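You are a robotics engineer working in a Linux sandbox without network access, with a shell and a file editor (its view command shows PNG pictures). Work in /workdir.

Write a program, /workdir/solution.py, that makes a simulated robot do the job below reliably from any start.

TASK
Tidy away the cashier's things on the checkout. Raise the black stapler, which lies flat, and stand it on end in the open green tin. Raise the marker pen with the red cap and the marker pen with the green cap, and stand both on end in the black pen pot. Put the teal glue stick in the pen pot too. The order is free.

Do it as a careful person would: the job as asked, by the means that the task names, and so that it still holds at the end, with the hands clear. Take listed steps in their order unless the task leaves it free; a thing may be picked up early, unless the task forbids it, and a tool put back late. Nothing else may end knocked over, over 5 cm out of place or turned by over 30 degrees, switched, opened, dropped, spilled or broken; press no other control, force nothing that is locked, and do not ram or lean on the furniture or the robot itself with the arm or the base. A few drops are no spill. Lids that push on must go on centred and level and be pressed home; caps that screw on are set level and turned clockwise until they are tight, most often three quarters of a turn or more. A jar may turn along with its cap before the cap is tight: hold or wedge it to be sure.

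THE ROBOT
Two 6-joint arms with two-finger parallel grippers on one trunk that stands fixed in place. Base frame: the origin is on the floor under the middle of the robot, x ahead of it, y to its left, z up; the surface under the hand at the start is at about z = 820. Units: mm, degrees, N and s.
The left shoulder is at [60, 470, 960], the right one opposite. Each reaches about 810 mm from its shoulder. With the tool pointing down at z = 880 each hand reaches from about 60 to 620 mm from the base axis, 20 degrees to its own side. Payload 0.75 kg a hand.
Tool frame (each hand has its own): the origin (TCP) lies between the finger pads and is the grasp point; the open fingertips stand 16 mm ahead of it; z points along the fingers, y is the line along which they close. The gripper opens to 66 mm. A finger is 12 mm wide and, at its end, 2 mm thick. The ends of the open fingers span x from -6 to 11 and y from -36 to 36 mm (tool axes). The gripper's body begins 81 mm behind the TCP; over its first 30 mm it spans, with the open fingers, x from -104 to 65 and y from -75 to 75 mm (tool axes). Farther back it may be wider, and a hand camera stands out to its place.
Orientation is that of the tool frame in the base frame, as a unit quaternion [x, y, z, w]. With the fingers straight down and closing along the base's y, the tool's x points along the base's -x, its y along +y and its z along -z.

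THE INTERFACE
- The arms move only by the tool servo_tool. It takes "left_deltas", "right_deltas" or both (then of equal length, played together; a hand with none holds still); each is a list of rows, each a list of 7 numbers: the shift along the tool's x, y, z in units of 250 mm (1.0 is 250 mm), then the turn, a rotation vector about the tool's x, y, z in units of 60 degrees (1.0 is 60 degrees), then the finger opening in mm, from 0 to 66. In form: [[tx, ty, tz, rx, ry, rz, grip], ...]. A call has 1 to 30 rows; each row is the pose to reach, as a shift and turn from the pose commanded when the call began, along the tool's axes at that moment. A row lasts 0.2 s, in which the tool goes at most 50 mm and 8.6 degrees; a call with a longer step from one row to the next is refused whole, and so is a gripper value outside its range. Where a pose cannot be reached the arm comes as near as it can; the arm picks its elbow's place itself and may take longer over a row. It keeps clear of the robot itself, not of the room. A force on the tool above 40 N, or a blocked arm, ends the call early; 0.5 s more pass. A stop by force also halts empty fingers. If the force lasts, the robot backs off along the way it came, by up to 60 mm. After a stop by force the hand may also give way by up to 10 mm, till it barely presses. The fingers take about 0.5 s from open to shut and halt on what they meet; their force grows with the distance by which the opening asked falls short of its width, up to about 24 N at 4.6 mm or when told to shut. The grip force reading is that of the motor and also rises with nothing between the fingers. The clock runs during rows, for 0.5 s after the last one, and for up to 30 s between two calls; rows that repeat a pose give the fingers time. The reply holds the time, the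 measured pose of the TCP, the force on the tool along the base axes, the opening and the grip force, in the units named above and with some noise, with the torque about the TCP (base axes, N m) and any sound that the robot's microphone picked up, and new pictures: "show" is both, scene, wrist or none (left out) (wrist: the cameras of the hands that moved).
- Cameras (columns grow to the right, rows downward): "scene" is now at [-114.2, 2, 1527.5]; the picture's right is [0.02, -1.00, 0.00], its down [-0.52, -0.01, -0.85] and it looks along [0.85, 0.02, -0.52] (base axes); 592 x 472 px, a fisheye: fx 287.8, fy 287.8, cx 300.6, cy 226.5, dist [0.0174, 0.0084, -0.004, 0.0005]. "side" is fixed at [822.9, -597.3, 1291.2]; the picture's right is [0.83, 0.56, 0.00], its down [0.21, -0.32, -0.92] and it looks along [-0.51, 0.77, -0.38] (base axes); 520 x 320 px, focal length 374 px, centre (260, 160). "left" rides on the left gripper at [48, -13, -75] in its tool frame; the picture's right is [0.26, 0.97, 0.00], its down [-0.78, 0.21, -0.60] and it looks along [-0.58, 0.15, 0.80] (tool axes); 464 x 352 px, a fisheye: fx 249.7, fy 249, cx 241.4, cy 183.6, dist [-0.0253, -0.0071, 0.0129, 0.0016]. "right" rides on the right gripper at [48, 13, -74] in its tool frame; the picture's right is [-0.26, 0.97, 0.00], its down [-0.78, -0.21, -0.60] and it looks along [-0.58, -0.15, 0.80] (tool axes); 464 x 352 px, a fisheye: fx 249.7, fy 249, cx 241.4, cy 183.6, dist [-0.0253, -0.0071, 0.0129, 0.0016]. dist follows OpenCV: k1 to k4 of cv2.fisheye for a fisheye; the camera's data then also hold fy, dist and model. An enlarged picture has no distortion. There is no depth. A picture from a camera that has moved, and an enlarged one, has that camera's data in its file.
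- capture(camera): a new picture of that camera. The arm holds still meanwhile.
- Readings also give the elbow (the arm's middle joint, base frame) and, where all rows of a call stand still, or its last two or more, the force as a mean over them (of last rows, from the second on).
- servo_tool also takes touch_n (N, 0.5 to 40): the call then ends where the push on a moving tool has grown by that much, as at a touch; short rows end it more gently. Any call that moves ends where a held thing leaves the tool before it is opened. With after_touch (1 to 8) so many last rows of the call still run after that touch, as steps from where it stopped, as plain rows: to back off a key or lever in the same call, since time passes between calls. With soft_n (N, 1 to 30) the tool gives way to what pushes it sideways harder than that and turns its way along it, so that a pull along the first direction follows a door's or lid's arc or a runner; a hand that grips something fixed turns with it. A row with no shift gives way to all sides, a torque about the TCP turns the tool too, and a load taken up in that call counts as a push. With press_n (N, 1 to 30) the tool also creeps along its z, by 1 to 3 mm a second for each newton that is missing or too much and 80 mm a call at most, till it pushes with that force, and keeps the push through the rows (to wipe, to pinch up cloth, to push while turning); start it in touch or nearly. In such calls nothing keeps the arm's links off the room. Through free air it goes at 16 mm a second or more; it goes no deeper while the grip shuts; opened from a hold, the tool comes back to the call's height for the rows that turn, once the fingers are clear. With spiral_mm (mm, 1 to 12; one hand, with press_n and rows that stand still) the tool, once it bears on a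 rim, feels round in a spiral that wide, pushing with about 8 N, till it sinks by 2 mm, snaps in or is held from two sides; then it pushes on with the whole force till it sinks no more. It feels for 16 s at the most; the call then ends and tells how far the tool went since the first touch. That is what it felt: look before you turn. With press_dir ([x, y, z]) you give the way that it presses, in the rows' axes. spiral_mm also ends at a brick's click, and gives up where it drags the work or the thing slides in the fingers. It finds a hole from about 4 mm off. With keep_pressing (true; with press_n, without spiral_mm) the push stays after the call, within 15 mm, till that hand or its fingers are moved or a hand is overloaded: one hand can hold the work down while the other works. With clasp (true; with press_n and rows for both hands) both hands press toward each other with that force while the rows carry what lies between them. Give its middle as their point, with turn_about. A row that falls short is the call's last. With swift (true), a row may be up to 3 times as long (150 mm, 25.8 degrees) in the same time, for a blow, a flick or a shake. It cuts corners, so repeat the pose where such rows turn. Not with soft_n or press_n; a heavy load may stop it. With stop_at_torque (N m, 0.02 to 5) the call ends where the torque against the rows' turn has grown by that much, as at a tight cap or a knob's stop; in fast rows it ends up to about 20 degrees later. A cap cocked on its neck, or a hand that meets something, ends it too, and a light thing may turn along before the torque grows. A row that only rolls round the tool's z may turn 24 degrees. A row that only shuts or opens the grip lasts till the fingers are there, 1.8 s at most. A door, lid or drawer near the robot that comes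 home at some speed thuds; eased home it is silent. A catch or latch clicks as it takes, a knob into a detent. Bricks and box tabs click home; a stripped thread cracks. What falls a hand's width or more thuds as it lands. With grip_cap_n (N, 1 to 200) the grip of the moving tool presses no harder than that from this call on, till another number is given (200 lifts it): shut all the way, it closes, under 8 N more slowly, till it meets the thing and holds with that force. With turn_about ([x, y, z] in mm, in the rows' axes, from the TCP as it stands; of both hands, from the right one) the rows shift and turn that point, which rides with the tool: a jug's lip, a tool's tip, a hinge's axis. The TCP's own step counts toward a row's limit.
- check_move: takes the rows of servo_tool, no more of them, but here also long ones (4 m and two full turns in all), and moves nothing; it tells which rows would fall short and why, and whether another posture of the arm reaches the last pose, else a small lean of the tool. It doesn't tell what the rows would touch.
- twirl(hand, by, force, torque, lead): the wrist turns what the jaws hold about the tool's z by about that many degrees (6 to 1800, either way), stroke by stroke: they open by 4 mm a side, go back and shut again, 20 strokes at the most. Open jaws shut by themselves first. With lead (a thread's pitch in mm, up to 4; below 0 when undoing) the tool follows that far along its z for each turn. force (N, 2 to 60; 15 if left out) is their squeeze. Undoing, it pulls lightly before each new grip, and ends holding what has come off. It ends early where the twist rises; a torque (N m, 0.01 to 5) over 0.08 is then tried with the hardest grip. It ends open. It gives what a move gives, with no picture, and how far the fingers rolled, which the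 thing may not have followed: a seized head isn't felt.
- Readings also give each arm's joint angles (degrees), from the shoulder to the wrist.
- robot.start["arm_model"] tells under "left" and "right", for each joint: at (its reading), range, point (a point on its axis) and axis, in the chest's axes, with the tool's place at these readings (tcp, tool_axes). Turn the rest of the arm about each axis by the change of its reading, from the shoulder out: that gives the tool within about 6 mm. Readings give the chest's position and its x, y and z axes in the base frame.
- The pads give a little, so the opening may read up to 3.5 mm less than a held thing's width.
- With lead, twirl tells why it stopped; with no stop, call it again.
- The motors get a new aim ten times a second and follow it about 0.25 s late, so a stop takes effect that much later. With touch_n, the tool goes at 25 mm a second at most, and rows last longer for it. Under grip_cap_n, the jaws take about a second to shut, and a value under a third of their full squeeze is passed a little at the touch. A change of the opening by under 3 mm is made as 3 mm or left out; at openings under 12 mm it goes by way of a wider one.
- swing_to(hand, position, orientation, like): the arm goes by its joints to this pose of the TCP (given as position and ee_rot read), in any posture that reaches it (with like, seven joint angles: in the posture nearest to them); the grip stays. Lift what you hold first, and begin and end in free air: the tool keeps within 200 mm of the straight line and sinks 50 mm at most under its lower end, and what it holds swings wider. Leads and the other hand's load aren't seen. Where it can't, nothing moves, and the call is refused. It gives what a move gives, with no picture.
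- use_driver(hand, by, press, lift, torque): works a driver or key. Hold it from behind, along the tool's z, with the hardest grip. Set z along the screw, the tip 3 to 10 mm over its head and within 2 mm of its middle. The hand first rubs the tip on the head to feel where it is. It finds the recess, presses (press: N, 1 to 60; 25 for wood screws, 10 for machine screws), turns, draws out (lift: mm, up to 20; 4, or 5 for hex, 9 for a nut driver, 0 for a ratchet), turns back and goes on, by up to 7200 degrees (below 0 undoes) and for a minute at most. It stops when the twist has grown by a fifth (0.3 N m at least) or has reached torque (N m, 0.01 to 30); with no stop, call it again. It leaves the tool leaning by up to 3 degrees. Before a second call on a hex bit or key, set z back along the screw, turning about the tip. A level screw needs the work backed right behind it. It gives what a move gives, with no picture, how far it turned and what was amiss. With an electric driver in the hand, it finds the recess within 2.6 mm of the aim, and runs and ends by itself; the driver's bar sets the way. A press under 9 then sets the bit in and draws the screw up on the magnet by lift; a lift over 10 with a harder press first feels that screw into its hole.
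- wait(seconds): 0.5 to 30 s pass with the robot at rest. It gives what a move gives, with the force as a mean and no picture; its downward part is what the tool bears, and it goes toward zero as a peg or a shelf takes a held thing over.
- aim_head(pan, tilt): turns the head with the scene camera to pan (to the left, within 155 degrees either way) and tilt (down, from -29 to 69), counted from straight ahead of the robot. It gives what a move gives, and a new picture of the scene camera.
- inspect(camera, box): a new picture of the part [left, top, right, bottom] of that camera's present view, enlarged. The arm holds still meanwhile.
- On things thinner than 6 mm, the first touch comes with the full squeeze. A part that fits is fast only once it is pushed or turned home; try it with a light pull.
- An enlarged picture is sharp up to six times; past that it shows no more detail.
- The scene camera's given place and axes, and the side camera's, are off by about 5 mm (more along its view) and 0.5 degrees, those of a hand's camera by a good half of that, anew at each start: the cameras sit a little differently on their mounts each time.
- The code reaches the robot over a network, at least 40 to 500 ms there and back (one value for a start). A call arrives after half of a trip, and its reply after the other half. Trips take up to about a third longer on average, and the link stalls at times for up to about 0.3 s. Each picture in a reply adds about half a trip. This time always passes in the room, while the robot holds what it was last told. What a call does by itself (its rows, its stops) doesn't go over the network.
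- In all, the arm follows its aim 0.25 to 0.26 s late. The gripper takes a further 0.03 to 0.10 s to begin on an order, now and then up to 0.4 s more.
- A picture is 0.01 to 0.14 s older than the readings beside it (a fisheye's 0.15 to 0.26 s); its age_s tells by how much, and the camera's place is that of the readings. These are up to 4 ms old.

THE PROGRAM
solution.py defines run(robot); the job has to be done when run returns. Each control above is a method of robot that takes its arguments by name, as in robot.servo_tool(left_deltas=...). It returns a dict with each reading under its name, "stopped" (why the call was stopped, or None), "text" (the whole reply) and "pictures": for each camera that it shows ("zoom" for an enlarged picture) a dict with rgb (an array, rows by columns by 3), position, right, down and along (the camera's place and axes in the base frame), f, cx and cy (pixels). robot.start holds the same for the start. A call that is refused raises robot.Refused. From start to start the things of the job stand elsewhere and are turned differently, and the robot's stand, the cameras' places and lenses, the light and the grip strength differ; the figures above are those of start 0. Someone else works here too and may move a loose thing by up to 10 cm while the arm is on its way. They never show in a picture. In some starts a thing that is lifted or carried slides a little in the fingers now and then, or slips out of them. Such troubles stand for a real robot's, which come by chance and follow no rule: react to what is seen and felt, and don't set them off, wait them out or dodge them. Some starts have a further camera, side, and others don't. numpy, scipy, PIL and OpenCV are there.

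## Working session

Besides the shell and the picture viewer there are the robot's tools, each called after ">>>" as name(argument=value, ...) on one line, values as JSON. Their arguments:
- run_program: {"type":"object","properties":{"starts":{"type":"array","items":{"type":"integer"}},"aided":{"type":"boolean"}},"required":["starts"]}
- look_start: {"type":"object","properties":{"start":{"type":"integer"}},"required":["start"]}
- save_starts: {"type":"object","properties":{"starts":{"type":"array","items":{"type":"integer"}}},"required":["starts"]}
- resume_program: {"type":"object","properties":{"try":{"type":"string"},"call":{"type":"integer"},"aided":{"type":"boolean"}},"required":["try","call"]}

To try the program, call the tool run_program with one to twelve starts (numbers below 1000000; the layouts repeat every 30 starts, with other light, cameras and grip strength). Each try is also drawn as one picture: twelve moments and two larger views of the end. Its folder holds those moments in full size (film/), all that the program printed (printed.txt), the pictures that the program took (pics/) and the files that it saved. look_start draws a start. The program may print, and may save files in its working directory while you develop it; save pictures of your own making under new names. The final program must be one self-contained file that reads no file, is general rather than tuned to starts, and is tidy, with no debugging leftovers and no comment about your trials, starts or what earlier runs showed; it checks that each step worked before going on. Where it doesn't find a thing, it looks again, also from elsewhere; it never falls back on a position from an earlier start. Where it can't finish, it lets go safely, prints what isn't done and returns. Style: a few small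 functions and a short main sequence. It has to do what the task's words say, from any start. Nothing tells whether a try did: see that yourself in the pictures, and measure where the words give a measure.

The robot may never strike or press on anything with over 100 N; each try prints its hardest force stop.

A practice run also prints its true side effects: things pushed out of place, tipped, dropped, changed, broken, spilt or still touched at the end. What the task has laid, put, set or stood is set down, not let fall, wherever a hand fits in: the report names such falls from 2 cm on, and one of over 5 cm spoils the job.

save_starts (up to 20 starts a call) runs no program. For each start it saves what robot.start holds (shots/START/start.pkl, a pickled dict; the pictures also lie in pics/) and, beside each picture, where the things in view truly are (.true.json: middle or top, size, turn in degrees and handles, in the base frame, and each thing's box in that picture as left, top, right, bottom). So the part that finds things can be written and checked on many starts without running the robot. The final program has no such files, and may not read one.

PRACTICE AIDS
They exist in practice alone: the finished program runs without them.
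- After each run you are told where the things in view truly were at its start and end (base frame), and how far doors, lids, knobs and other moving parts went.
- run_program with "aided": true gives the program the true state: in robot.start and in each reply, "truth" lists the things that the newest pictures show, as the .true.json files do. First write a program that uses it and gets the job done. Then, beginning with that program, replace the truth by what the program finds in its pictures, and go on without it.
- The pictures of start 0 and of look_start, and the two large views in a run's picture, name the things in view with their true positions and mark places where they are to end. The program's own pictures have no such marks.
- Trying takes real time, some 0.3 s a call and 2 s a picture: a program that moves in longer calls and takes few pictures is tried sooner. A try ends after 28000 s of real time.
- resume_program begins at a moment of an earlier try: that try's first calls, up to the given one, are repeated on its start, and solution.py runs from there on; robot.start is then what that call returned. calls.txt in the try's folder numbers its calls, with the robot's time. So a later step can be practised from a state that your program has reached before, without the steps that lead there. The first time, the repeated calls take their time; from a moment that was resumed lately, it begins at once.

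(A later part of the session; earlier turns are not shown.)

```bash
cd /workdir && ls && wc -l src/*.py && cat build.sh && cat src/70_job.py
```

```text
H.pkl
an1.py
an2.py
an3.py
an4.py
an5.py
an6.py
an7.py
an8.py
b1.py
b2.py
b3.py
b4.py
build.sh
chk.py
cm.py
core.py
dev.py
dev.txt
devwrap.py
drop.py
ed.py
exp1.py
exp2.py
exp3.py
gr.py
kin.py
lib0.py
lst.py
mont.py
ov.py
pics
pl.sh
plot.py
q.py
q2.py
rel.py
runs
shots
show.sh
slip.py
solution.py
src
src_v1
src_v2
src_v3
src_v4
src_v5
src_v6
st.py
stall.py
start0
t1.py
t2.py
t3.py
t4.py
t5.py
t6.py
t7.py
t8.py
tr.py
view
vt.py
   65 src/10_geometry.py
  144 src/20_shapes.py
  167 src/30_vision.py
   65 src/40_room.py
  190 src/50_arm.py
  189 src/60_plan.py
  339 src/70_job.py
 1159 total
#!/bin/bash
# usage: build.sh [extra files]  -> core.py (final program) and solution.py (core + extras)
cd /workdir; cat src/*.py > core.py; cat core.py "$@" > solution.py
# ---------------------------------------------------------------- looking round

COUNTER_MIDDLE = np.array([450, 0, TABLE + 30])
COUNTER_SPOTS = grid(range(200, 800, 7), range(-760, 761, 7))
MOST_TRIES = 11


class Cell:
    """The robot and what it knows of the counter."""

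    def __init__(self, robot):
        self.robot, self.things, self.clutter = robot, describe_things(), None
        self.arms = [Arm(robot, "left"), Arm(robot, "right")]
        for arm in self.arms:
            persist(arm.swing, arm.rest)
        self.head = camera_pose(robot.aim_head(pan=0, tilt=45)["pictures"]["scene"])

    def other(self, arm):
        return self.arms[arm is self.arms[0]]

    def undone(self):
        return [thing for thing in self.things if thing.home and not thing.stowed]

    def look(self, target, size):
        view = zoom(self.robot, "scene", self.head, target, size)
        return view.ignore([part for arm in self.arms for part in arm.blocks()], 6)

    def room(self, without=None):
        return Room(*self.clutter, [t for t in self.things if t is not without and t.pose is not None])


def persist(step, *arguments):
    """Try a step up to three times; tell whether it worked."""
    for _ in range(3):
        try:
            step(*arguments)
            return True
        except Setback as setback:
            print(f"Setback: {setback}.")
    return False


def distance(pose, other):
    return np.linalg.norm((pose - other)[:3, 3])


def sightings(look, thing):
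    """Ever wider searches: where the thing was, which is favoured, then all over the counter and in its container."""
    def at(pose):
        return find_near(thing, look(pose[:3, 3], 360), pose[:3, 3])

    def at_home():
        return find_inside(thing, look(thing.home.pose[:3, 3] + 30 * Z, 360))

    if thing.pose is not None:
        seen = at_home() if thing.stowed else at(thing.pose)
        yield seen._replace(support=seen.support + 0.25 * (thing.stowed or distance(seen.pose, thing.pose) < 12))
    wide = look(COUNTER_MIDDLE, 1250)
    for poses in zip(*[likely_poses(thing.shape, rest.pose, wide, COUNTER_SPOTS, 4) for rest in thing.rests[:2]]):
        yield from map(at, poses)
    if thing.home and thing.home.pose is not None and not thing.stowed:
        yield at_home()


def search(look, thing):
    best = Sighting(0, None, None)
    for seen in sightings(look, thing):
        best = best_of([best, seen])
        if best.support > CERTAIN:
            break
    return best


def locate(cell, thing):
    """Look for the thing from the head and, failing that, from each hand."""
    seen = search(cell.look, thing)
    for arm in cell.arms:
        if seen.support < CONVINCING and persist(arm.swing, arm.lookout(COUNTER_MIDDLE + 100 * X)):
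            seen = search(arm.look, thing)
            persist(arm.swing, arm.rest)
    thing.found = seen.support >= CONVINCING
    thing.stowed = thing.found and seen.rest is None
    if thing.found:
        thing.pose, thing.rest = seen.pose, seen.rest


def survey(cell):
    """Find all things of the job, and map what else stands on the counter."""
    for thing in cell.things:
        locate(cell, thing)
    cell.clutter = clutter(zoom(cell.robot, "scene", cell.head, COUNTER_MIDDLE, 1250), cell.things)


# ---------------------------------------------------------------- handling

def displacement(before, after):
    """The shift and, for a thing that lies, the turn on the counter between two of its poses."""
    swivel = 0 if stands(before) else np.degrees(np.angle(complex(*after[:2, 0]) / complex(*before[:2, 0])))
    return shift(after[:3, 3]) @ turn(Z, swivel) @ shift(-before[:3, 3])


def spot(arm, thing, guess, spread, least):
    """The thing as the hand's camera sees it."""
    view = arm.look(guess[:3, 3], 330)
    pose = fit(thing.shape, [view], guess, spread)
    seen = Sighting(support(thing.shape, view, pose), pose, thing.rest)
    if seen.support < least:
        raise Setback(f"the {thing.name} is not where it was")
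    return seen


def approach(plan):
    """Close in on the thing with two looks on the way; how its place drifts between them tells where it will be.

    The arm's readings tell the height better than its camera does.
    """
    arm, thing = plan.arm, plan.thing
    arm.opening = opening_for(thing)
    arm.follow(route(arm, plan.room, plan.grasp @ viewpoint(plan.grip)), 45)
    far, start = spot(arm, thing, thing.pose, [12, 12, 6, 2, 2, 3], PLAUSIBLE + 0.1), arm.pose
    arm.settle(displacement(thing.pose, far.pose) @ plan.grasp @ viewpoint(plan.grip, 0.45), within=5)
    near = spot(arm, thing, far.pose, [3, 3, 2, 1, 1, 1], far.support - 0.3)
    drift, way = (near.pose - far.pose)[:3, 3], unit((arm.pose - start)[:3, 3])
    grasp = shift(0.7 * (drift - way * (drift @ way))) @ displacement(thing.pose, near.pose) @ plan.grasp
    grasp[2, 3] = plan.grasp[2, 3] + 0.25 * (far.pose - thing.pose)[2, 3]
    return grasp


def straddle(plan, grasp):
    """Bring the fingers down on both sides of the thing. Beside a round thing that lies, they feel for the counter."""
    arm, thing = plan.arm, plan.thing
    rolls = thing.round and not stands(thing.pose)
    if not arm.settle(shift(14 * Z) @ grasp @ viewpoint(plan.grip, 0.1), within=5):
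        if rolls:
            arm.lower(shift(4 * Z) @ grasp)
            arm.set_jaws(thing.rest.width + 14)
        arm.lower(grasp, beyond=12 if rolls else 0)
    if (arm.pose - grasp)[2, 3] > 12:
        raise Setback(f"the fingers do not get down beside the {thing.name}")


def pick(plan):
    """Grip the thing and raise it. Fingers that stay too wide have caught the stapler's base, and go higher."""
    arm, thing = plan.arm, plan.thing
    thing.grip = plan.grip
    straddle(plan, approach(plan))
    for _ in range(3):
        arm.set_jaws(0)
        excess = arm.width - thing.rest.width
        if abs(excess) < 5:
            return arm.slide(shift(40 * Z) @ arm.pose)
        arm.set_jaws(opening_for(thing))
        if excess < 0:
            break
        arm.settle(shift(6 * Z) @ arm.pose)
    raise Setback(f"the fingers missed the {thing.name}")


def check_hold(arm, thing):
    if not arm.holds():
        raise Setback(f"the {thing.name} has slipped out")


def in_hand(thing):
    """The thing's points in the frame of the tool that holds it."""
    return moved(inverse(thing.grip.pose), thing.points)


def carry(plan, tool):
    check_hold(plan.arm, plan.thing)
    plan.arm.draw_in()
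    plan.arm.follow(route(plan.arm, plan.room, tool, in_hand(plan.thing)), 35)


def set_down(plan, pose):
    """Put the thing on the counter at this pose."""
    arm, thing = plan.arm, plan.thing
    tool = grasps(thing, thing.grip, pose)
    carry(plan, shift(50 * Z) @ tool)
    arm.lower(tool, beyond=24)
    arm.set_jaws(opening_for(thing))
    thing.pose = pose
    arm.slide(arm.pose @ viewpoint(thing.grip, 0.6))


def put_back(plan):
    """Set the thing down wherever that is easiest."""
    arm, thing = plan.arm, plan.thing
    poses = np.r_[[thing.pose], free_poses(thing, plan.room)]
    tools, costs = pick_costs(arm, plan.room, thing, thing.grip, poses)
    set_down(plan, poses[np.argmin(costs + abs(arm.solve(tools) - arm.joints).max(-1) / 30)])


def let_go(plan):
    """Lower the thing onto whatever lies below it and open the fingers."""
    arm = plan.arm
    height = moved(arm.pose, in_hand(plan.thing))[:, 2].min() - TABLE
    arm.lower(shift(-height * Z) @ arm.pose, beyond=24)
    arm.set_jaws(OPEN)


def track(container, view):
    """Bring the container's place up to date where the picture shows it; tell how far it has moved."""
    seen, before = find_near(container, view, container.pose[:3, 3]), container.pose
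    if seen.support > (PLAUSIBLE if distance(seen.pose, before) < 12 else CONVINCING - 0.05):
        container.pose = seen.pose
    return distance(container.pose, before)


def measure_grip(cell, arm, thing):
    """Find the grip as the head and the free hand see it, with the container as their common mark."""
    check_hold(arm, thing)
    home, tool = thing.home, arm.pose
    target = (home.pose + tool)[:3, 3] / 2
    views = front, side = cell.look(target, 380), cell.other(arm).look(target, 440)
    track(home, front)
    side.move(home.pose @ inverse(fit(home.shape, [side], home.pose, [5, 5, 5, 2.5, 2.5, 2.5], side.eye)))
    if support(home.shape, side.ignore(arm.blocks(), 6), home.pose) < PLAUSIBLE:
        raise Setback(f"the {home.name} is out of sight")
    guesses = tool @ inverse(thing.grip.pose) @ turn(Z, [0] if thing.round else [0, 180])
    poses = [fit(thing.shape, views, guess, [8, 8, 8, 6, 6, 6], tool[:3, 3]) for guess in guesses]
    seen = best_of(Sighting(np.mean([support(thing.shape, view, pose, 3) for view in views]), pose, None)
                   for pose in poses)
    if seen.support < PLAUSIBLE + 0.1:
        raise Setback(f"the {thing.name} is not to be made out in the hand")
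    end = np.sign(seen.pose[2, 0])
    twist = rotvec(inverse(seen.pose) @ guesses[int(end != thing.grip.end)])[0]
    thing.grip = Grip(inverse(seen.pose @ turn(X, twist)) @ tool, end, 0)


def choose_slot(cell, plan):
    """The best goal in the container that is near at hand and within reach with the grip as measured."""
    arm, thing = plan.arm, plan.thing
    goals, _, costs = stow_costs(cell, arm, plan.room, thing, plan.grip)
    joints = arm.solve(stowed_poses(thing, thing.grip.end, *goals.T) @ thing.grip.pose)
    costs += strain(joints).max(0) + abs(joints[0] - arm.joints).max(-1) / 12
    if np.isinf(costs).all():
        raise Setback(f"the {thing.name} cannot go in as it is held")
    return goals[costs.argmin()]


def line_up(cell, plan):
    """Measure and correct until the thing hangs just over the rim; return its goal in the container."""
    arm, thing, goal = plan.arm, plan.thing, None
    for _ in range(6):
        measure_grip(cell, arm, thing)
        plan = plan._replace(room=cell.room(without=thing))
        goal = choose_slot(cell, plan) if goal is None else goal
        hover, entry, _ = stowed_poses(thing, thing.grip.end, *goal) @ thing.grip.pose
        off = moved(entry, in_hand(thing)) - moved(arm.pose, in_hand(thing))
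        aside = np.linalg.norm(off[:, :2], axis=1).max()
        if aside < 6.5 and abs(off[:, 2]).max() < 12:
            return goal
        if aside > 35 or abs(arm.solve(hover) - arm.joints).max() > 60:
            carry(plan, hover)
            goal = None
        arm.settle(hover if aside > 12 else entry)
    raise Setback(f"the {thing.name} does not line up")


def insert(cell, plan):
    """Lower the thing to the container's floor and let go. Whatever happens, the hand comes up the way it went in."""
    arm, thing, home = plan.arm, plan.thing, plan.thing.home
    goal = line_up(cell, plan)
    _, entry, inside = stowed_poses(thing, thing.grip.end, *goal) @ thing.grip.pose
    try:
        arm.settle(entry)
        if not arm.settle(shift(-28 * Z) @ entry, within=4, speed=8):
            arm.lower(inside)
        pose = arm.pose @ inverse(thing.grip.pose)
        if moved(pose, thing.points)[:, 2].min() > TABLE + home.floor + 16 + 2 * thing.tries:
            thing.tries += 1
            thing.blocked_goals.append(goal)
            raise Setback(f"the {thing.name} stops short of the floor")
        if track(home, cell.look(home.pose[:3, 3], 380)) > 30:
            raise Setback(f"the {home.name} has been moved")
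        arm.set_jaws(min(1.25 * arm.width + 7, OPEN))
        thing.pose, thing.stowed = pose, True
    finally:
        persist(arm.settle, shift(20 * Z) @ entry if arm.holds() else entry @ shift(-35 * Z), 10)


def stow(cell, plan):
    """Carry the thing over its container and, with the free hand looking on, stand it in there."""
    thing, helper = plan.thing, cell.other(plan.arm)
    if persist(carry, plan, stowed_poses(thing, thing.grip.end, *plan.goal)[0] @ thing.grip.pose):
        persist(helper.swing, helper.lookout(thing.home.pose[:3, 3]))
        persist(insert, cell, plan)


def park(arm, room):
    if room.gap(arm.pose, hand_points(arm.width)) < 20:
        persist(arm.slide, shift(20 * Z) @ arm.pose @ shift(-30 * Z))
    if distance(arm.pose, arm.rest) > 40:
        arm.opening = OPEN
        arm.draw_in()
        arm.follow(route(arm, room, arm.rest), 45)
        arm.swing(arm.rest)


def attempt(cell, plan):
    """Carry out a plan. It ends with nothing in the hands and both arms out of the way."""
    try:
        pick(plan)
        if plan.relay:
            set_down(plan, plan.goal)
        else:
            stow(cell, plan)
    except Setback as setback:
        print(f"Setback: {setback}.")
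    for way_out in put_back, let_go:
        if plan.arm.holds():
            persist(way_out, plan._replace(room=cell.room(without=plan.thing)))
    for arm in plan.arm, cell.other(plan.arm):
        persist(park, arm, cell.room())


def next_plan(cell, waiting):
    """A plan for the biggest thing that is not too hard to move; things that gave much trouble wait for the others."""
    plans = [Plan(np.inf, waiting[0], None)]
    for thing in sorted(waiting, key=lambda thing: thing.tries // 6):
        if thing.found and thing.home.found:
            plans.append(make_plan(cell, thing))
            if plans[-1].cost < 40:
                break
    return min(plans, key=lambda plan: plan.cost)


def run(robot):
    cell = Cell(robot)
    survey(cell)
    while waiting := [thing for thing in cell.undone() if thing.tries < MOST_TRIES]:
        plan = next_plan(cell, waiting)
        if np.isfinite(plan.cost):
            attempt(cell, plan)
        plan.thing.tries += 1 if np.isfinite(plan.cost) else 4
        survey(cell)
    for thing in cell.undone():
        print(f"Not done: the {thing.name} is not in the {thing.home.name}.")
```

```bash
cd /workdir && cat src/10_geometry.py src/20_shapes.py src/30_vision.py
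```

```text
"""Tidy the checkout: the stapler goes on end into the green tin, the glue stick and both markers into the pen pot.

Lengths are in mm and angles in degrees. A pose is a 4x4 matrix in the base frame; most helpers take stacks of them.
"""
from collections import namedtuple
from itertools import product

import cv2
import numpy as np
from scipy import ndimage
from scipy.optimize import differential_evolution
from scipy.spatial.transform import Rotation

TABLE = 820.0
X, Y, Z = np.eye(3)
RANDOM = np.random.default_rng(0)


class Setback(Exception):
    """A step did not work out as planned."""


# ---------------------------------------------------------------- geometry

def unit(v):
    return v / np.maximum(np.linalg.norm(v, axis=-1, keepdims=True), 1e-9)


def shift(offset):
    pose = np.tile(np.eye(4), np.shape(offset)[:-1] + (1, 1))
    pose[..., :3, 3] = offset
    return pose


def spin(rotvec):
    pose = shift(np.zeros(np.shape(rotvec)))
    pose[..., :3, :3] = Rotation.from_rotvec(np.reshape(rotvec, (-1, 3)), degrees=True).as_matrix().reshape(
        pose[..., :3, :3].shape)
    return pose


def turn(axis, angle):
    return spin(np.multiply.outer(angle, axis))


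def rotvec(pose):
    return Rotation.from_matrix(pose[..., :3, :3]).as_rotvec(degrees=True)


def inverse(pose):
    return np.linalg.inv(pose)


def moved(pose, points):
    return points @ np.swapaxes(pose[..., :3, :3], -1, -2) + pose[..., None, :3, 3]


def ramp(value, low, high):
    return np.clip((value - low) / (high - low), 0, 1)


def grid(*ranges):
    return np.array(list(product(*ranges)), float)


# ---------------------------------------------------------------- shapes
# A shape is a list of skins. A skin runs along x through rings of points, and each band between two rings has a paint.

UNSEEN, RED, GREEN, TEAL, BOTTLE_GREEN, BLACK, PALE, BARE = range(8)
COLOURS = [RED, GREEN, TEAL]
Skin = namedtuple("Skin", "quads paints")


def skin(rings, paints):
    rings = np.array(rings, float)
    beside = np.roll(rings, -1, 1)
    return Skin(np.stack([rings[:-1], beside[:-1], beside[1:], rings[1:]], 2), np.array(paints))


def lathe(*profile):
    """A round skin from rows of (x, radius, paint of the band that ends there)."""
    angles = np.radians(np.arange(0, 360, 15))
    return skin([np.c_[np.full(24, x), r * np.cos(angles), r * np.sin(angles)] for x, r, _ in profile],
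                [paint for _, _, paint in profile[1:]])


def bar(*profile, bevel=0.0):
    """A closed black skin of oblong section from rows of (x, half width, bottom, top)."""
    rings = [[(x, w, low + bevel), (x, w, top - bevel), (x, w - bevel, top), (x, bevel - w, top),
              (x, -w, top - bevel), (x, -w, low + bevel), (x, bevel - w, low), (x, w - bevel, low)]
             for x, w, low, top in profile]
    rings = [[np.mean(rings[0], 0)] * 8] + rings + [[np.mean(rings[-1], 0)] * 8]
    return skin(rings, [BLACK] * (len(rings) - 1))


def marker(paint):
    return [lathe((-67.5, 0, 0), (-67.5, 8.5, paint), (-59.5, 8.5, paint), (21, 9, PALE), (64, 9.2, paint),
                  (67.5, 7, paint), (67.5, 0, paint))]


GLUE = [lathe((-48.5, 0, 0), (-48.5, 12, PALE), (10, 12.3, PALE), (45.5, 12.3, TEAL), (48.5, 10, TEAL),
              (48.5, 0, TEAL))]
STAPLER = [bar((-75, 12, -30, -22), (-68, 19, -30, -22), (68, 19, -30, -22), (75, 12, -30, -22), bevel=2),
           bar((-68, 11, 14, 23.5), (-61, 16, 13, 27), (-25, 16, 8.5, 30), (20, 16, 3.5, 24), (66, 16, -2, 12),
               (72, 13, -2, 8), bevel=4),
           bar((37, 14, -24, 2), (68, 14, -24, 2), bevel=1)]
TIN = [lathe((-55, 0, 0), (-55, 45, BOTTLE_GREEN), (55, 45, BOTTLE_GREEN), (55, 0, BOTTLE_GREEN))]
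POT = [lathe((-49, 0, 0), (-49, 40.3, BLACK), (-41, 40.3, BLACK), (-41, 0, BLACK)),
       lathe((43, 40.5, 0), (45.5, 41.5, BLACK), (48.5, 40.5, BLACK), (48.5, 38, BLACK), (43, 38, BLACK))]


def borders(skin_, eye):
    """The edges at which a paint ends as seen from eye: their ends, outward normals and paints."""
    quads, paints = skin_
    normal = np.cross(quads[:, :, 2] - quads[:, :, 0], quads[:, :, 3] - quads[:, :, 1])
    seen = (((eye - quads.mean(2)) * normal).sum(-1) > 0) * paints[:, None]
    edges = []
    for side, (step, axis) in enumerate([(1, 0), (-1, 1), (-1, 0), (1, 1)]):
        beside = np.roll(seen, step, axis)
        border = (seen > 0) & (seen != beside) & ((seen != PALE) | (beside == UNSEEN))
        edges.append((quads[border][:, side], quads[border][:, (side + 1) % 4], seen[border]))
    start, end, paint = map(np.concatenate, zip(*edges))
    return start, end, np.cross(end - start, unit(eye - start)), paint


def outline(shape, eye, count):
    """Points on the borders that no other skin covers, denser at the ends, with their outward normals and paints."""
    edges = [borders(skin_, eye) for skin_ in shape]
    start, end, outward, paint = map(np.concatenate, zip(*edges))
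    length = np.r_[0, np.cumsum(np.linalg.norm(outward * [2.2, 1, 1], axis=1) + 1e-9)]
    place = np.interp(np.linspace(0, length[-1], 600, endpoint=False), length, np.arange(len(length)))
    i = place.astype(int)
    points, normals = start[i] + (end - start)[i] * (place - i)[:, None], unit(outward[i])
    covered = [((points + 2 * normals - eye) @ unit(planes).T <= 0).all(1) for _, _, planes, _ in edges]
    free = np.flatnonzero(~np.any(covered, 0))
    keep = free[np.linspace(0, len(free) - 1, count).astype(int)]
    return points[keep], normals[keep], paint[i][keep]


# A rest is a pose that a thing can take on the counter. The rest tells where along x the thing can be gripped, how far
# past its axis the fingertips go, how wide it is there and how far the middle of that width lies off its axis.
Rest = namedtuple("Rest", "pose grips bite width offset", defaults=((), 0, 0, 0))


class Thing:
    """A thing of the job, with x as its long axis. It either has a floor for others or a home to go into.

    Each stance tells how far from the middle of that home its axis may run, at the floor and at the rim.
    """

    def __init__(self, name, shape, rests, home=None, stances=(), floor=0):
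        self.name, self.shape, self.rests = name, shape, rests
        self.home, self.stances, self.floor = home, stances, floor
        quads = np.concatenate([part.quads.reshape(-1, 4, 3) for part in shape])
        self.half, self.radius = quads[..., :2].max((0, 1))
        points = np.linspace(*np.linspace(quads[:, :2], quads[:, :1:-1], 30).transpose(2, 0, 1, 3), 5).reshape(-1, 3)
        hollow = (np.linalg.norm(points[:, 1:], axis=1) < self.radius - 4) & (home is None)
        self.skin_points = np.unique(points[~hollow].round(), axis=0)
        self.points = self.skin_points[np.unique(self.skin_points // 12, axis=0, return_index=True)[1]]
        self.round = shape is not STAPLER
        self.pose, self.rest, self.grip = None, rests[0], None
        self.found, self.stowed, self.tries, self.blocked_goals = False, False, 0, []


def describe_things():
    """The two containers, then the things that go into them."""
    def standing(height):
        return shift(Z * height / 2) @ turn(Y, -90)

    tin = Thing("green tin", TIN, [Rest(standing(110))], floor=31)
    pot = Thing("pen pot", POT, [Rest(standing(98))], floor=4)
    stapler = [Rest(shift(30 * Z), (20, 29, 38, -20, -29, -38), 14, 30),
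               Rest(shift(19 * Z) @ turn(X, 90), (45,), 14, 46, 6),
               Rest(shift(19 * Z) @ turn(X, -90), (45,), 14, 46, -6),
               Rest(shift(28 * Z) @ turn(Y, 11) @ turn(X, 180), (20, 29, 38, -20, -29), 8, 37)]
    glue = [Rest(standing(97), (37, 42), 10, 24), Rest(shift(12.3 * Z), (40, -40, 10, -10), 11, 24)]
    pen = [Rest(shift(9 * Z), (47, -47, 20, -20), 8, 18)]
    leaning_out = [(16, 23), (19, 23), (22, 23)]
    return [tin, pot, Thing("stapler", STAPLER, stapler, tin, [(0, 0)]),
            Thing("glue stick", GLUE, glue, pot, [(21, 13), (18, 18), (15, 21)]),
            Thing("red marker", marker(RED), pen, pot, leaning_out),
            Thing("green marker", marker(GREEN), pen, pot, leaning_out)]


def block(near, far, spacing=(16, 16, 16)):
    """Points on the faces of a tapered block between two rectangles of (x0, x1, y0, y1, z)."""
    sizes = max(near[1] - near[0], far[1] - far[0]), max(near[3] - near[2], far[3] - far[2]), near[4] - far[4]
    share = grid(*[np.linspace(0, 1, 2 + int(size / step)) for size, step in zip(sizes, spacing)])
    share = share[((share == 0) | (share == 1)).any(1)]
    x0, x1, y0, y1, z = (np.array(near) + np.subtract(far, near) * share[:, 2:]).T
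    return np.c_[x0 + (x1 - x0) * share[:, 0], y0 + (y1 - y0) * share[:, 1], z]


FINGER = block((-6, 11, 0, 2, 16), (-30, 30, 0, 22, -70), (40, 40, 5))
FINGERTIP = FINGER[FINGER[:, 2] > 15]
HAND_BODY = [block((-22, 22, -75, 75, -75), (-22, 22, -75, 75, -100)),
             block((-38, 22, -28, 28, -100), (-30, 30, -30, 30, -230)),
             block((-118, -65, -26, 26, -92), (-118, -38, -26, 26, -138)),
             block((36, 65, -28, 28, -75), (22, 65, -28, 28, -100))]


def fingers(opening):
    return [(FINGER + Y * opening / 2) * [1, side, 1] for side in (1, -1)]


def hand_points(opening):
    return np.concatenate(fingers(opening) + HAND_BODY)


# ---------------------------------------------------------------- vision

Sighting = namedtuple("Sighting", "support pose rest")
PLAUSIBLE, CONVINCING, CERTAIN = 0.3, 0.47, 0.68


def paint_maps(rgb):
    """How much each pixel looks like each paint, from 0 to 1. The counter gives the white."""
    rgb = cv2.GaussianBlur(rgb.astype(np.float32), (0, 0), 0.7)
    light = rgb.min(2)
    low, high = np.percentile(light, [65, 95])
    r, g, b = np.moveaxis(rgb / np.median(rgb[(light >= low) & (light <= high)], 0), 2, 0)
    level = np.maximum(np.maximum(r, g), b)
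    vivid = (level - np.minimum(np.minimum(r, g), b)) / (level + 0.08)
    maps = np.zeros(rgb.shape[:2] + (8,), np.float32)
    maps[..., RED] = ramp((r - np.maximum(g, b)) / (r + 0.08), 0.06, 0.26)
    maps[..., GREEN] = ramp((g - np.maximum(r, b)) / (g + 0.08), 0.08, 0.25)
    maps[..., TEAL] = ramp((np.minimum(g, b) - r) / (level + 0.08), 0.1, 0.28)
    maps[..., BOTTLE_GREEN] = ramp(level, 0.55, 0.35) * ramp((g - r) / (g + 0.03), -0.16, 0.1)
    maps[..., BLACK] = ramp(level, 0.55, 0.3) * ramp(vivid, 0.35, 0.2)
    maps[..., PALE] = 4 * np.log(level + 0.1)
    maps[..., BARE] = ramp(level, 0.38, 0.52) * ramp(vivid, 0.18, 0.08)
    return maps


class View:
    """An undistorted picture with its camera."""

    def __init__(self, picture):
        self.rgb = picture["rgb"]
        self.eye = np.array(picture["position"], float)
        self.axes = np.array([picture["right"], picture["down"], picture["along"]], float)
        self.lens = np.array([[picture["f"], 0, picture["cx"]], [0, picture["f"], picture["cy"]], [0, 0, 1]])
        self.maps = paint_maps(self.rgb)
        self.maps[[0, -1]] = self.maps[:, [0, -1]] = np.nan

    def move(self, correction):
        self.eye, self.axes = moved(correction, self.eye[None])[0], self.axes @ correction[:3, :3].T

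    def pixels(self, points, pose=np.eye(4)):
        matrix = self.lens @ self.axes @ (shift(-self.eye) @ pose)[..., :3, :]
        u, v, depth = np.moveaxis(matrix.astype(np.float32) @ np.c_[points, np.ones(len(points))].T.astype(np.float32),
                                  -2, 0)
        depth = np.maximum(depth, 1)
        return u / depth, v / depth

    def sample(self, points, paints, pose=np.eye(4)):
        u, v = self.pixels(points, pose)
        row, column = (np.clip(place + 0.5, 0, size - 1).astype(int) for place, size in zip((v, u), self.maps.shape))
        return self.maps[row, column, paints]

    def cover(self, clouds, margin):
        """The pixels within margin of the convex hulls of these clouds of points."""
        mask = np.zeros(self.maps.shape[:2], np.uint8)
        for points in clouds:
            depth = (points - self.eye) @ self.axes[2]
            if (depth > 15).any():
                hull = cv2.convexHull(np.stack(self.pixels(points[depth > 15]), 1).astype(np.int32))
                cv2.fillConvexPoly(mask, hull, 1)
                cv2.polylines(mask, [hull], True, 1, 1 + int(2 * margin * self.lens[0, 0] / depth.max()))
        return mask > 0

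    def ignore(self, clouds, margin):
        """Blank out what is dark in front of these clouds of points."""
        dark = (self.maps[..., BLACK] > 0.3) & (self.maps[..., COLOURS].max(-1) < 0.4)
        self.maps[self.cover(clouds, margin) & ndimage.binary_dilation(dark)] = np.nan
        return self

    def steps(self, border, poses, reaches):
        """How sharply each paint ends at each border point; NaN where the picture does not tell."""
        points, outward, paints = border
        inner, outer = np.array([[self.sample(points + side * reach * outward, paints, poses) for reach in reaches]
                                 for side in (-1, 1)])
        steps = inner - np.where(np.isnan(outer) & np.isin(paints, COLOURS), 0, outer)
        return np.where(paints == PALE, np.minimum(abs(steps), 0.6), steps).mean(0)


def nudged(pose, moves, pivot):
    """The pose after each move: a shift and a turn about the point pivot, along the base axes."""
    return shift(pivot + moves[..., :3]) @ spin(moves[..., 3:]) @ shift(-pivot) @ pose


def outline_in(view, shape, pose, count):
    return outline(shape, moved(inverse(pose), view.eye[None])[0], count)


def fit(shape, views, guess, spread, pivot=None):
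    """The pose near guess whose outline best meets the pictures. Spread is the doubt in x, y, z and about them."""
    spread, pivot = np.array(spread, float), guess[:3, 3] if pivot is None else pivot

    def cost(moves, lines, reaches):
        poses = nudged(guess, moves.T * spread, pivot)
        return 0.004 * (moves ** 2).sum(0) - sum(np.nan_to_num(view.steps(line, poses, reaches)).mean(-1)
                                                 for view, line in zip(views, lines))

    pose, moves = guess, RANDOM.normal(size=(8000, 6)).clip(-3, 3)
    for count, reaches in (50, [4]), (120, [1, 2.5]), (120, [0.7, 2]):
        lines = [outline_in(view, shape, pose, count) for view in views]
        best = moves[np.argsort(cost(moves.T, lines, reaches))[:50]]
        found = differential_evolution(cost, [(-4, 4)] * 6, (lines, reaches), init=best, maxiter=20 + count // 3,
                                       tol=0, recombination=0.9, polish=False, vectorized=True, updating="deferred",
                                       seed=0)
        pose = nudged(guess, found.x * spread, pivot)
        lengthwise = np.outer(np.arange(-40, 40, 0.5), np.r_[pose[:3, 0], 0, 0, 0] / spread)
        swung = RANDOM.normal(size=(1500, 6)) * [0.15, 0.15, 0.15, 0.9, 0.9, 0.3]
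        moves = np.r_[found.population[:10], found.x + lengthwise, found.x + swung].clip(-4, 4)
    return pose


def support(shape, view, pose, reach=2):
    """The share of the outline that the picture bears out, from 0 to 1. Pale edges count for less."""
    line = outline_in(view, shape, pose, 120)
    steps, weights = view.steps(line, pose, [reach]), np.where(line[2] == PALE, 0.3, 1)
    return np.nansum(steps * weights) / max(weights[np.isfinite(steps)].sum(), weights.sum() / 3)


def likely_poses(shape, rest, view, spots, count):
    """The few poses at these spots of the counter that look most like the shape at rest."""
    spots = np.c_[spots, np.full(len(spots), TABLE)]
    facing = shift(spots) @ turn(Z, np.degrees(np.arctan2(*(spots - view.eye).T[1::-1])))
    middle = facing[np.linalg.norm(spots - spots.mean(0), axis=1).argmin()]
    turned = turn(Z, np.arange(0, 1 if stands(rest) else 360, 12)) @ rest
    scores = []
    for local in turned:
        line, poses = outline_in(view, shape, middle @ local, 48), facing @ local
        around = view.sample(line[0][::2] + 6 * line[1][::2], BARE, poses)
        steps = view.steps([part[line[2] != PALE] for part in line], poses, [4])
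        scores.append(np.nan_to_num(steps).mean(1) + 0.4 * np.nan_to_num(around).mean(1))
    scores, found = np.array(scores), []
    for _ in range(count):
        way, spot = np.unravel_index(scores.argmax(), scores.shape)
        found.append(facing[spot] @ turned[way])
        alike = turned[:, :3, 0] @ turned[way, :3, 0] > 0
        scores[np.ix_(alike, np.linalg.norm(spots - spots[spot], axis=1) < 45)] = -np.inf
    return found


def stands(pose):
    return abs(pose[2, 0]) > 0.7


def best_of(sightings):
    return max(sightings, key=lambda sighting: sighting.support)


def find_near(thing, view, centre):
    """The thing's likeliest pose on the counter around centre. Its usual rest is favoured."""
    spots = centre[:2] + grid(range(-120, 121, 5), range(-120, 121, 5))
    found = []
    for rest in thing.rests:
        for guess in likely_poses(thing.shape, rest.pose, view, spots, 3):
            pose = fit(thing.shape, [view], guess, [4, 4, 0.2, 0.2, 0.2, 5])
            found.append(Sighting(support(thing.shape, view, pose) - 0.06 * (rest is not thing.rests[0]), pose, rest))
    return best_of(found)


def find_inside(thing, view):
    """The thing's likeliest pose in its container. A black thing shows only where it stands out of it."""
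    if not thing.round:
        view.maps[view.cover([moved(thing.home.pose, thing.home.points)], 4)] = np.nan
    middle = shift(np.r_[thing.home.pose[:2, 3], TABLE + thing.home.floor + thing.half])
    guesses = [middle @ turn(Z, heading) @ turn(Y, 90 * end)
               for heading in range(0, 1 if thing.round else 360, 45) for end in (1, -1)]
    poses = [fit(thing.shape, [view], guess, [7, 7, 0.5, 6, 6, 10]) for guess in guesses]
    return best_of(Sighting(support(thing.shape, view, pose), pose, None) for pose in poses)
```

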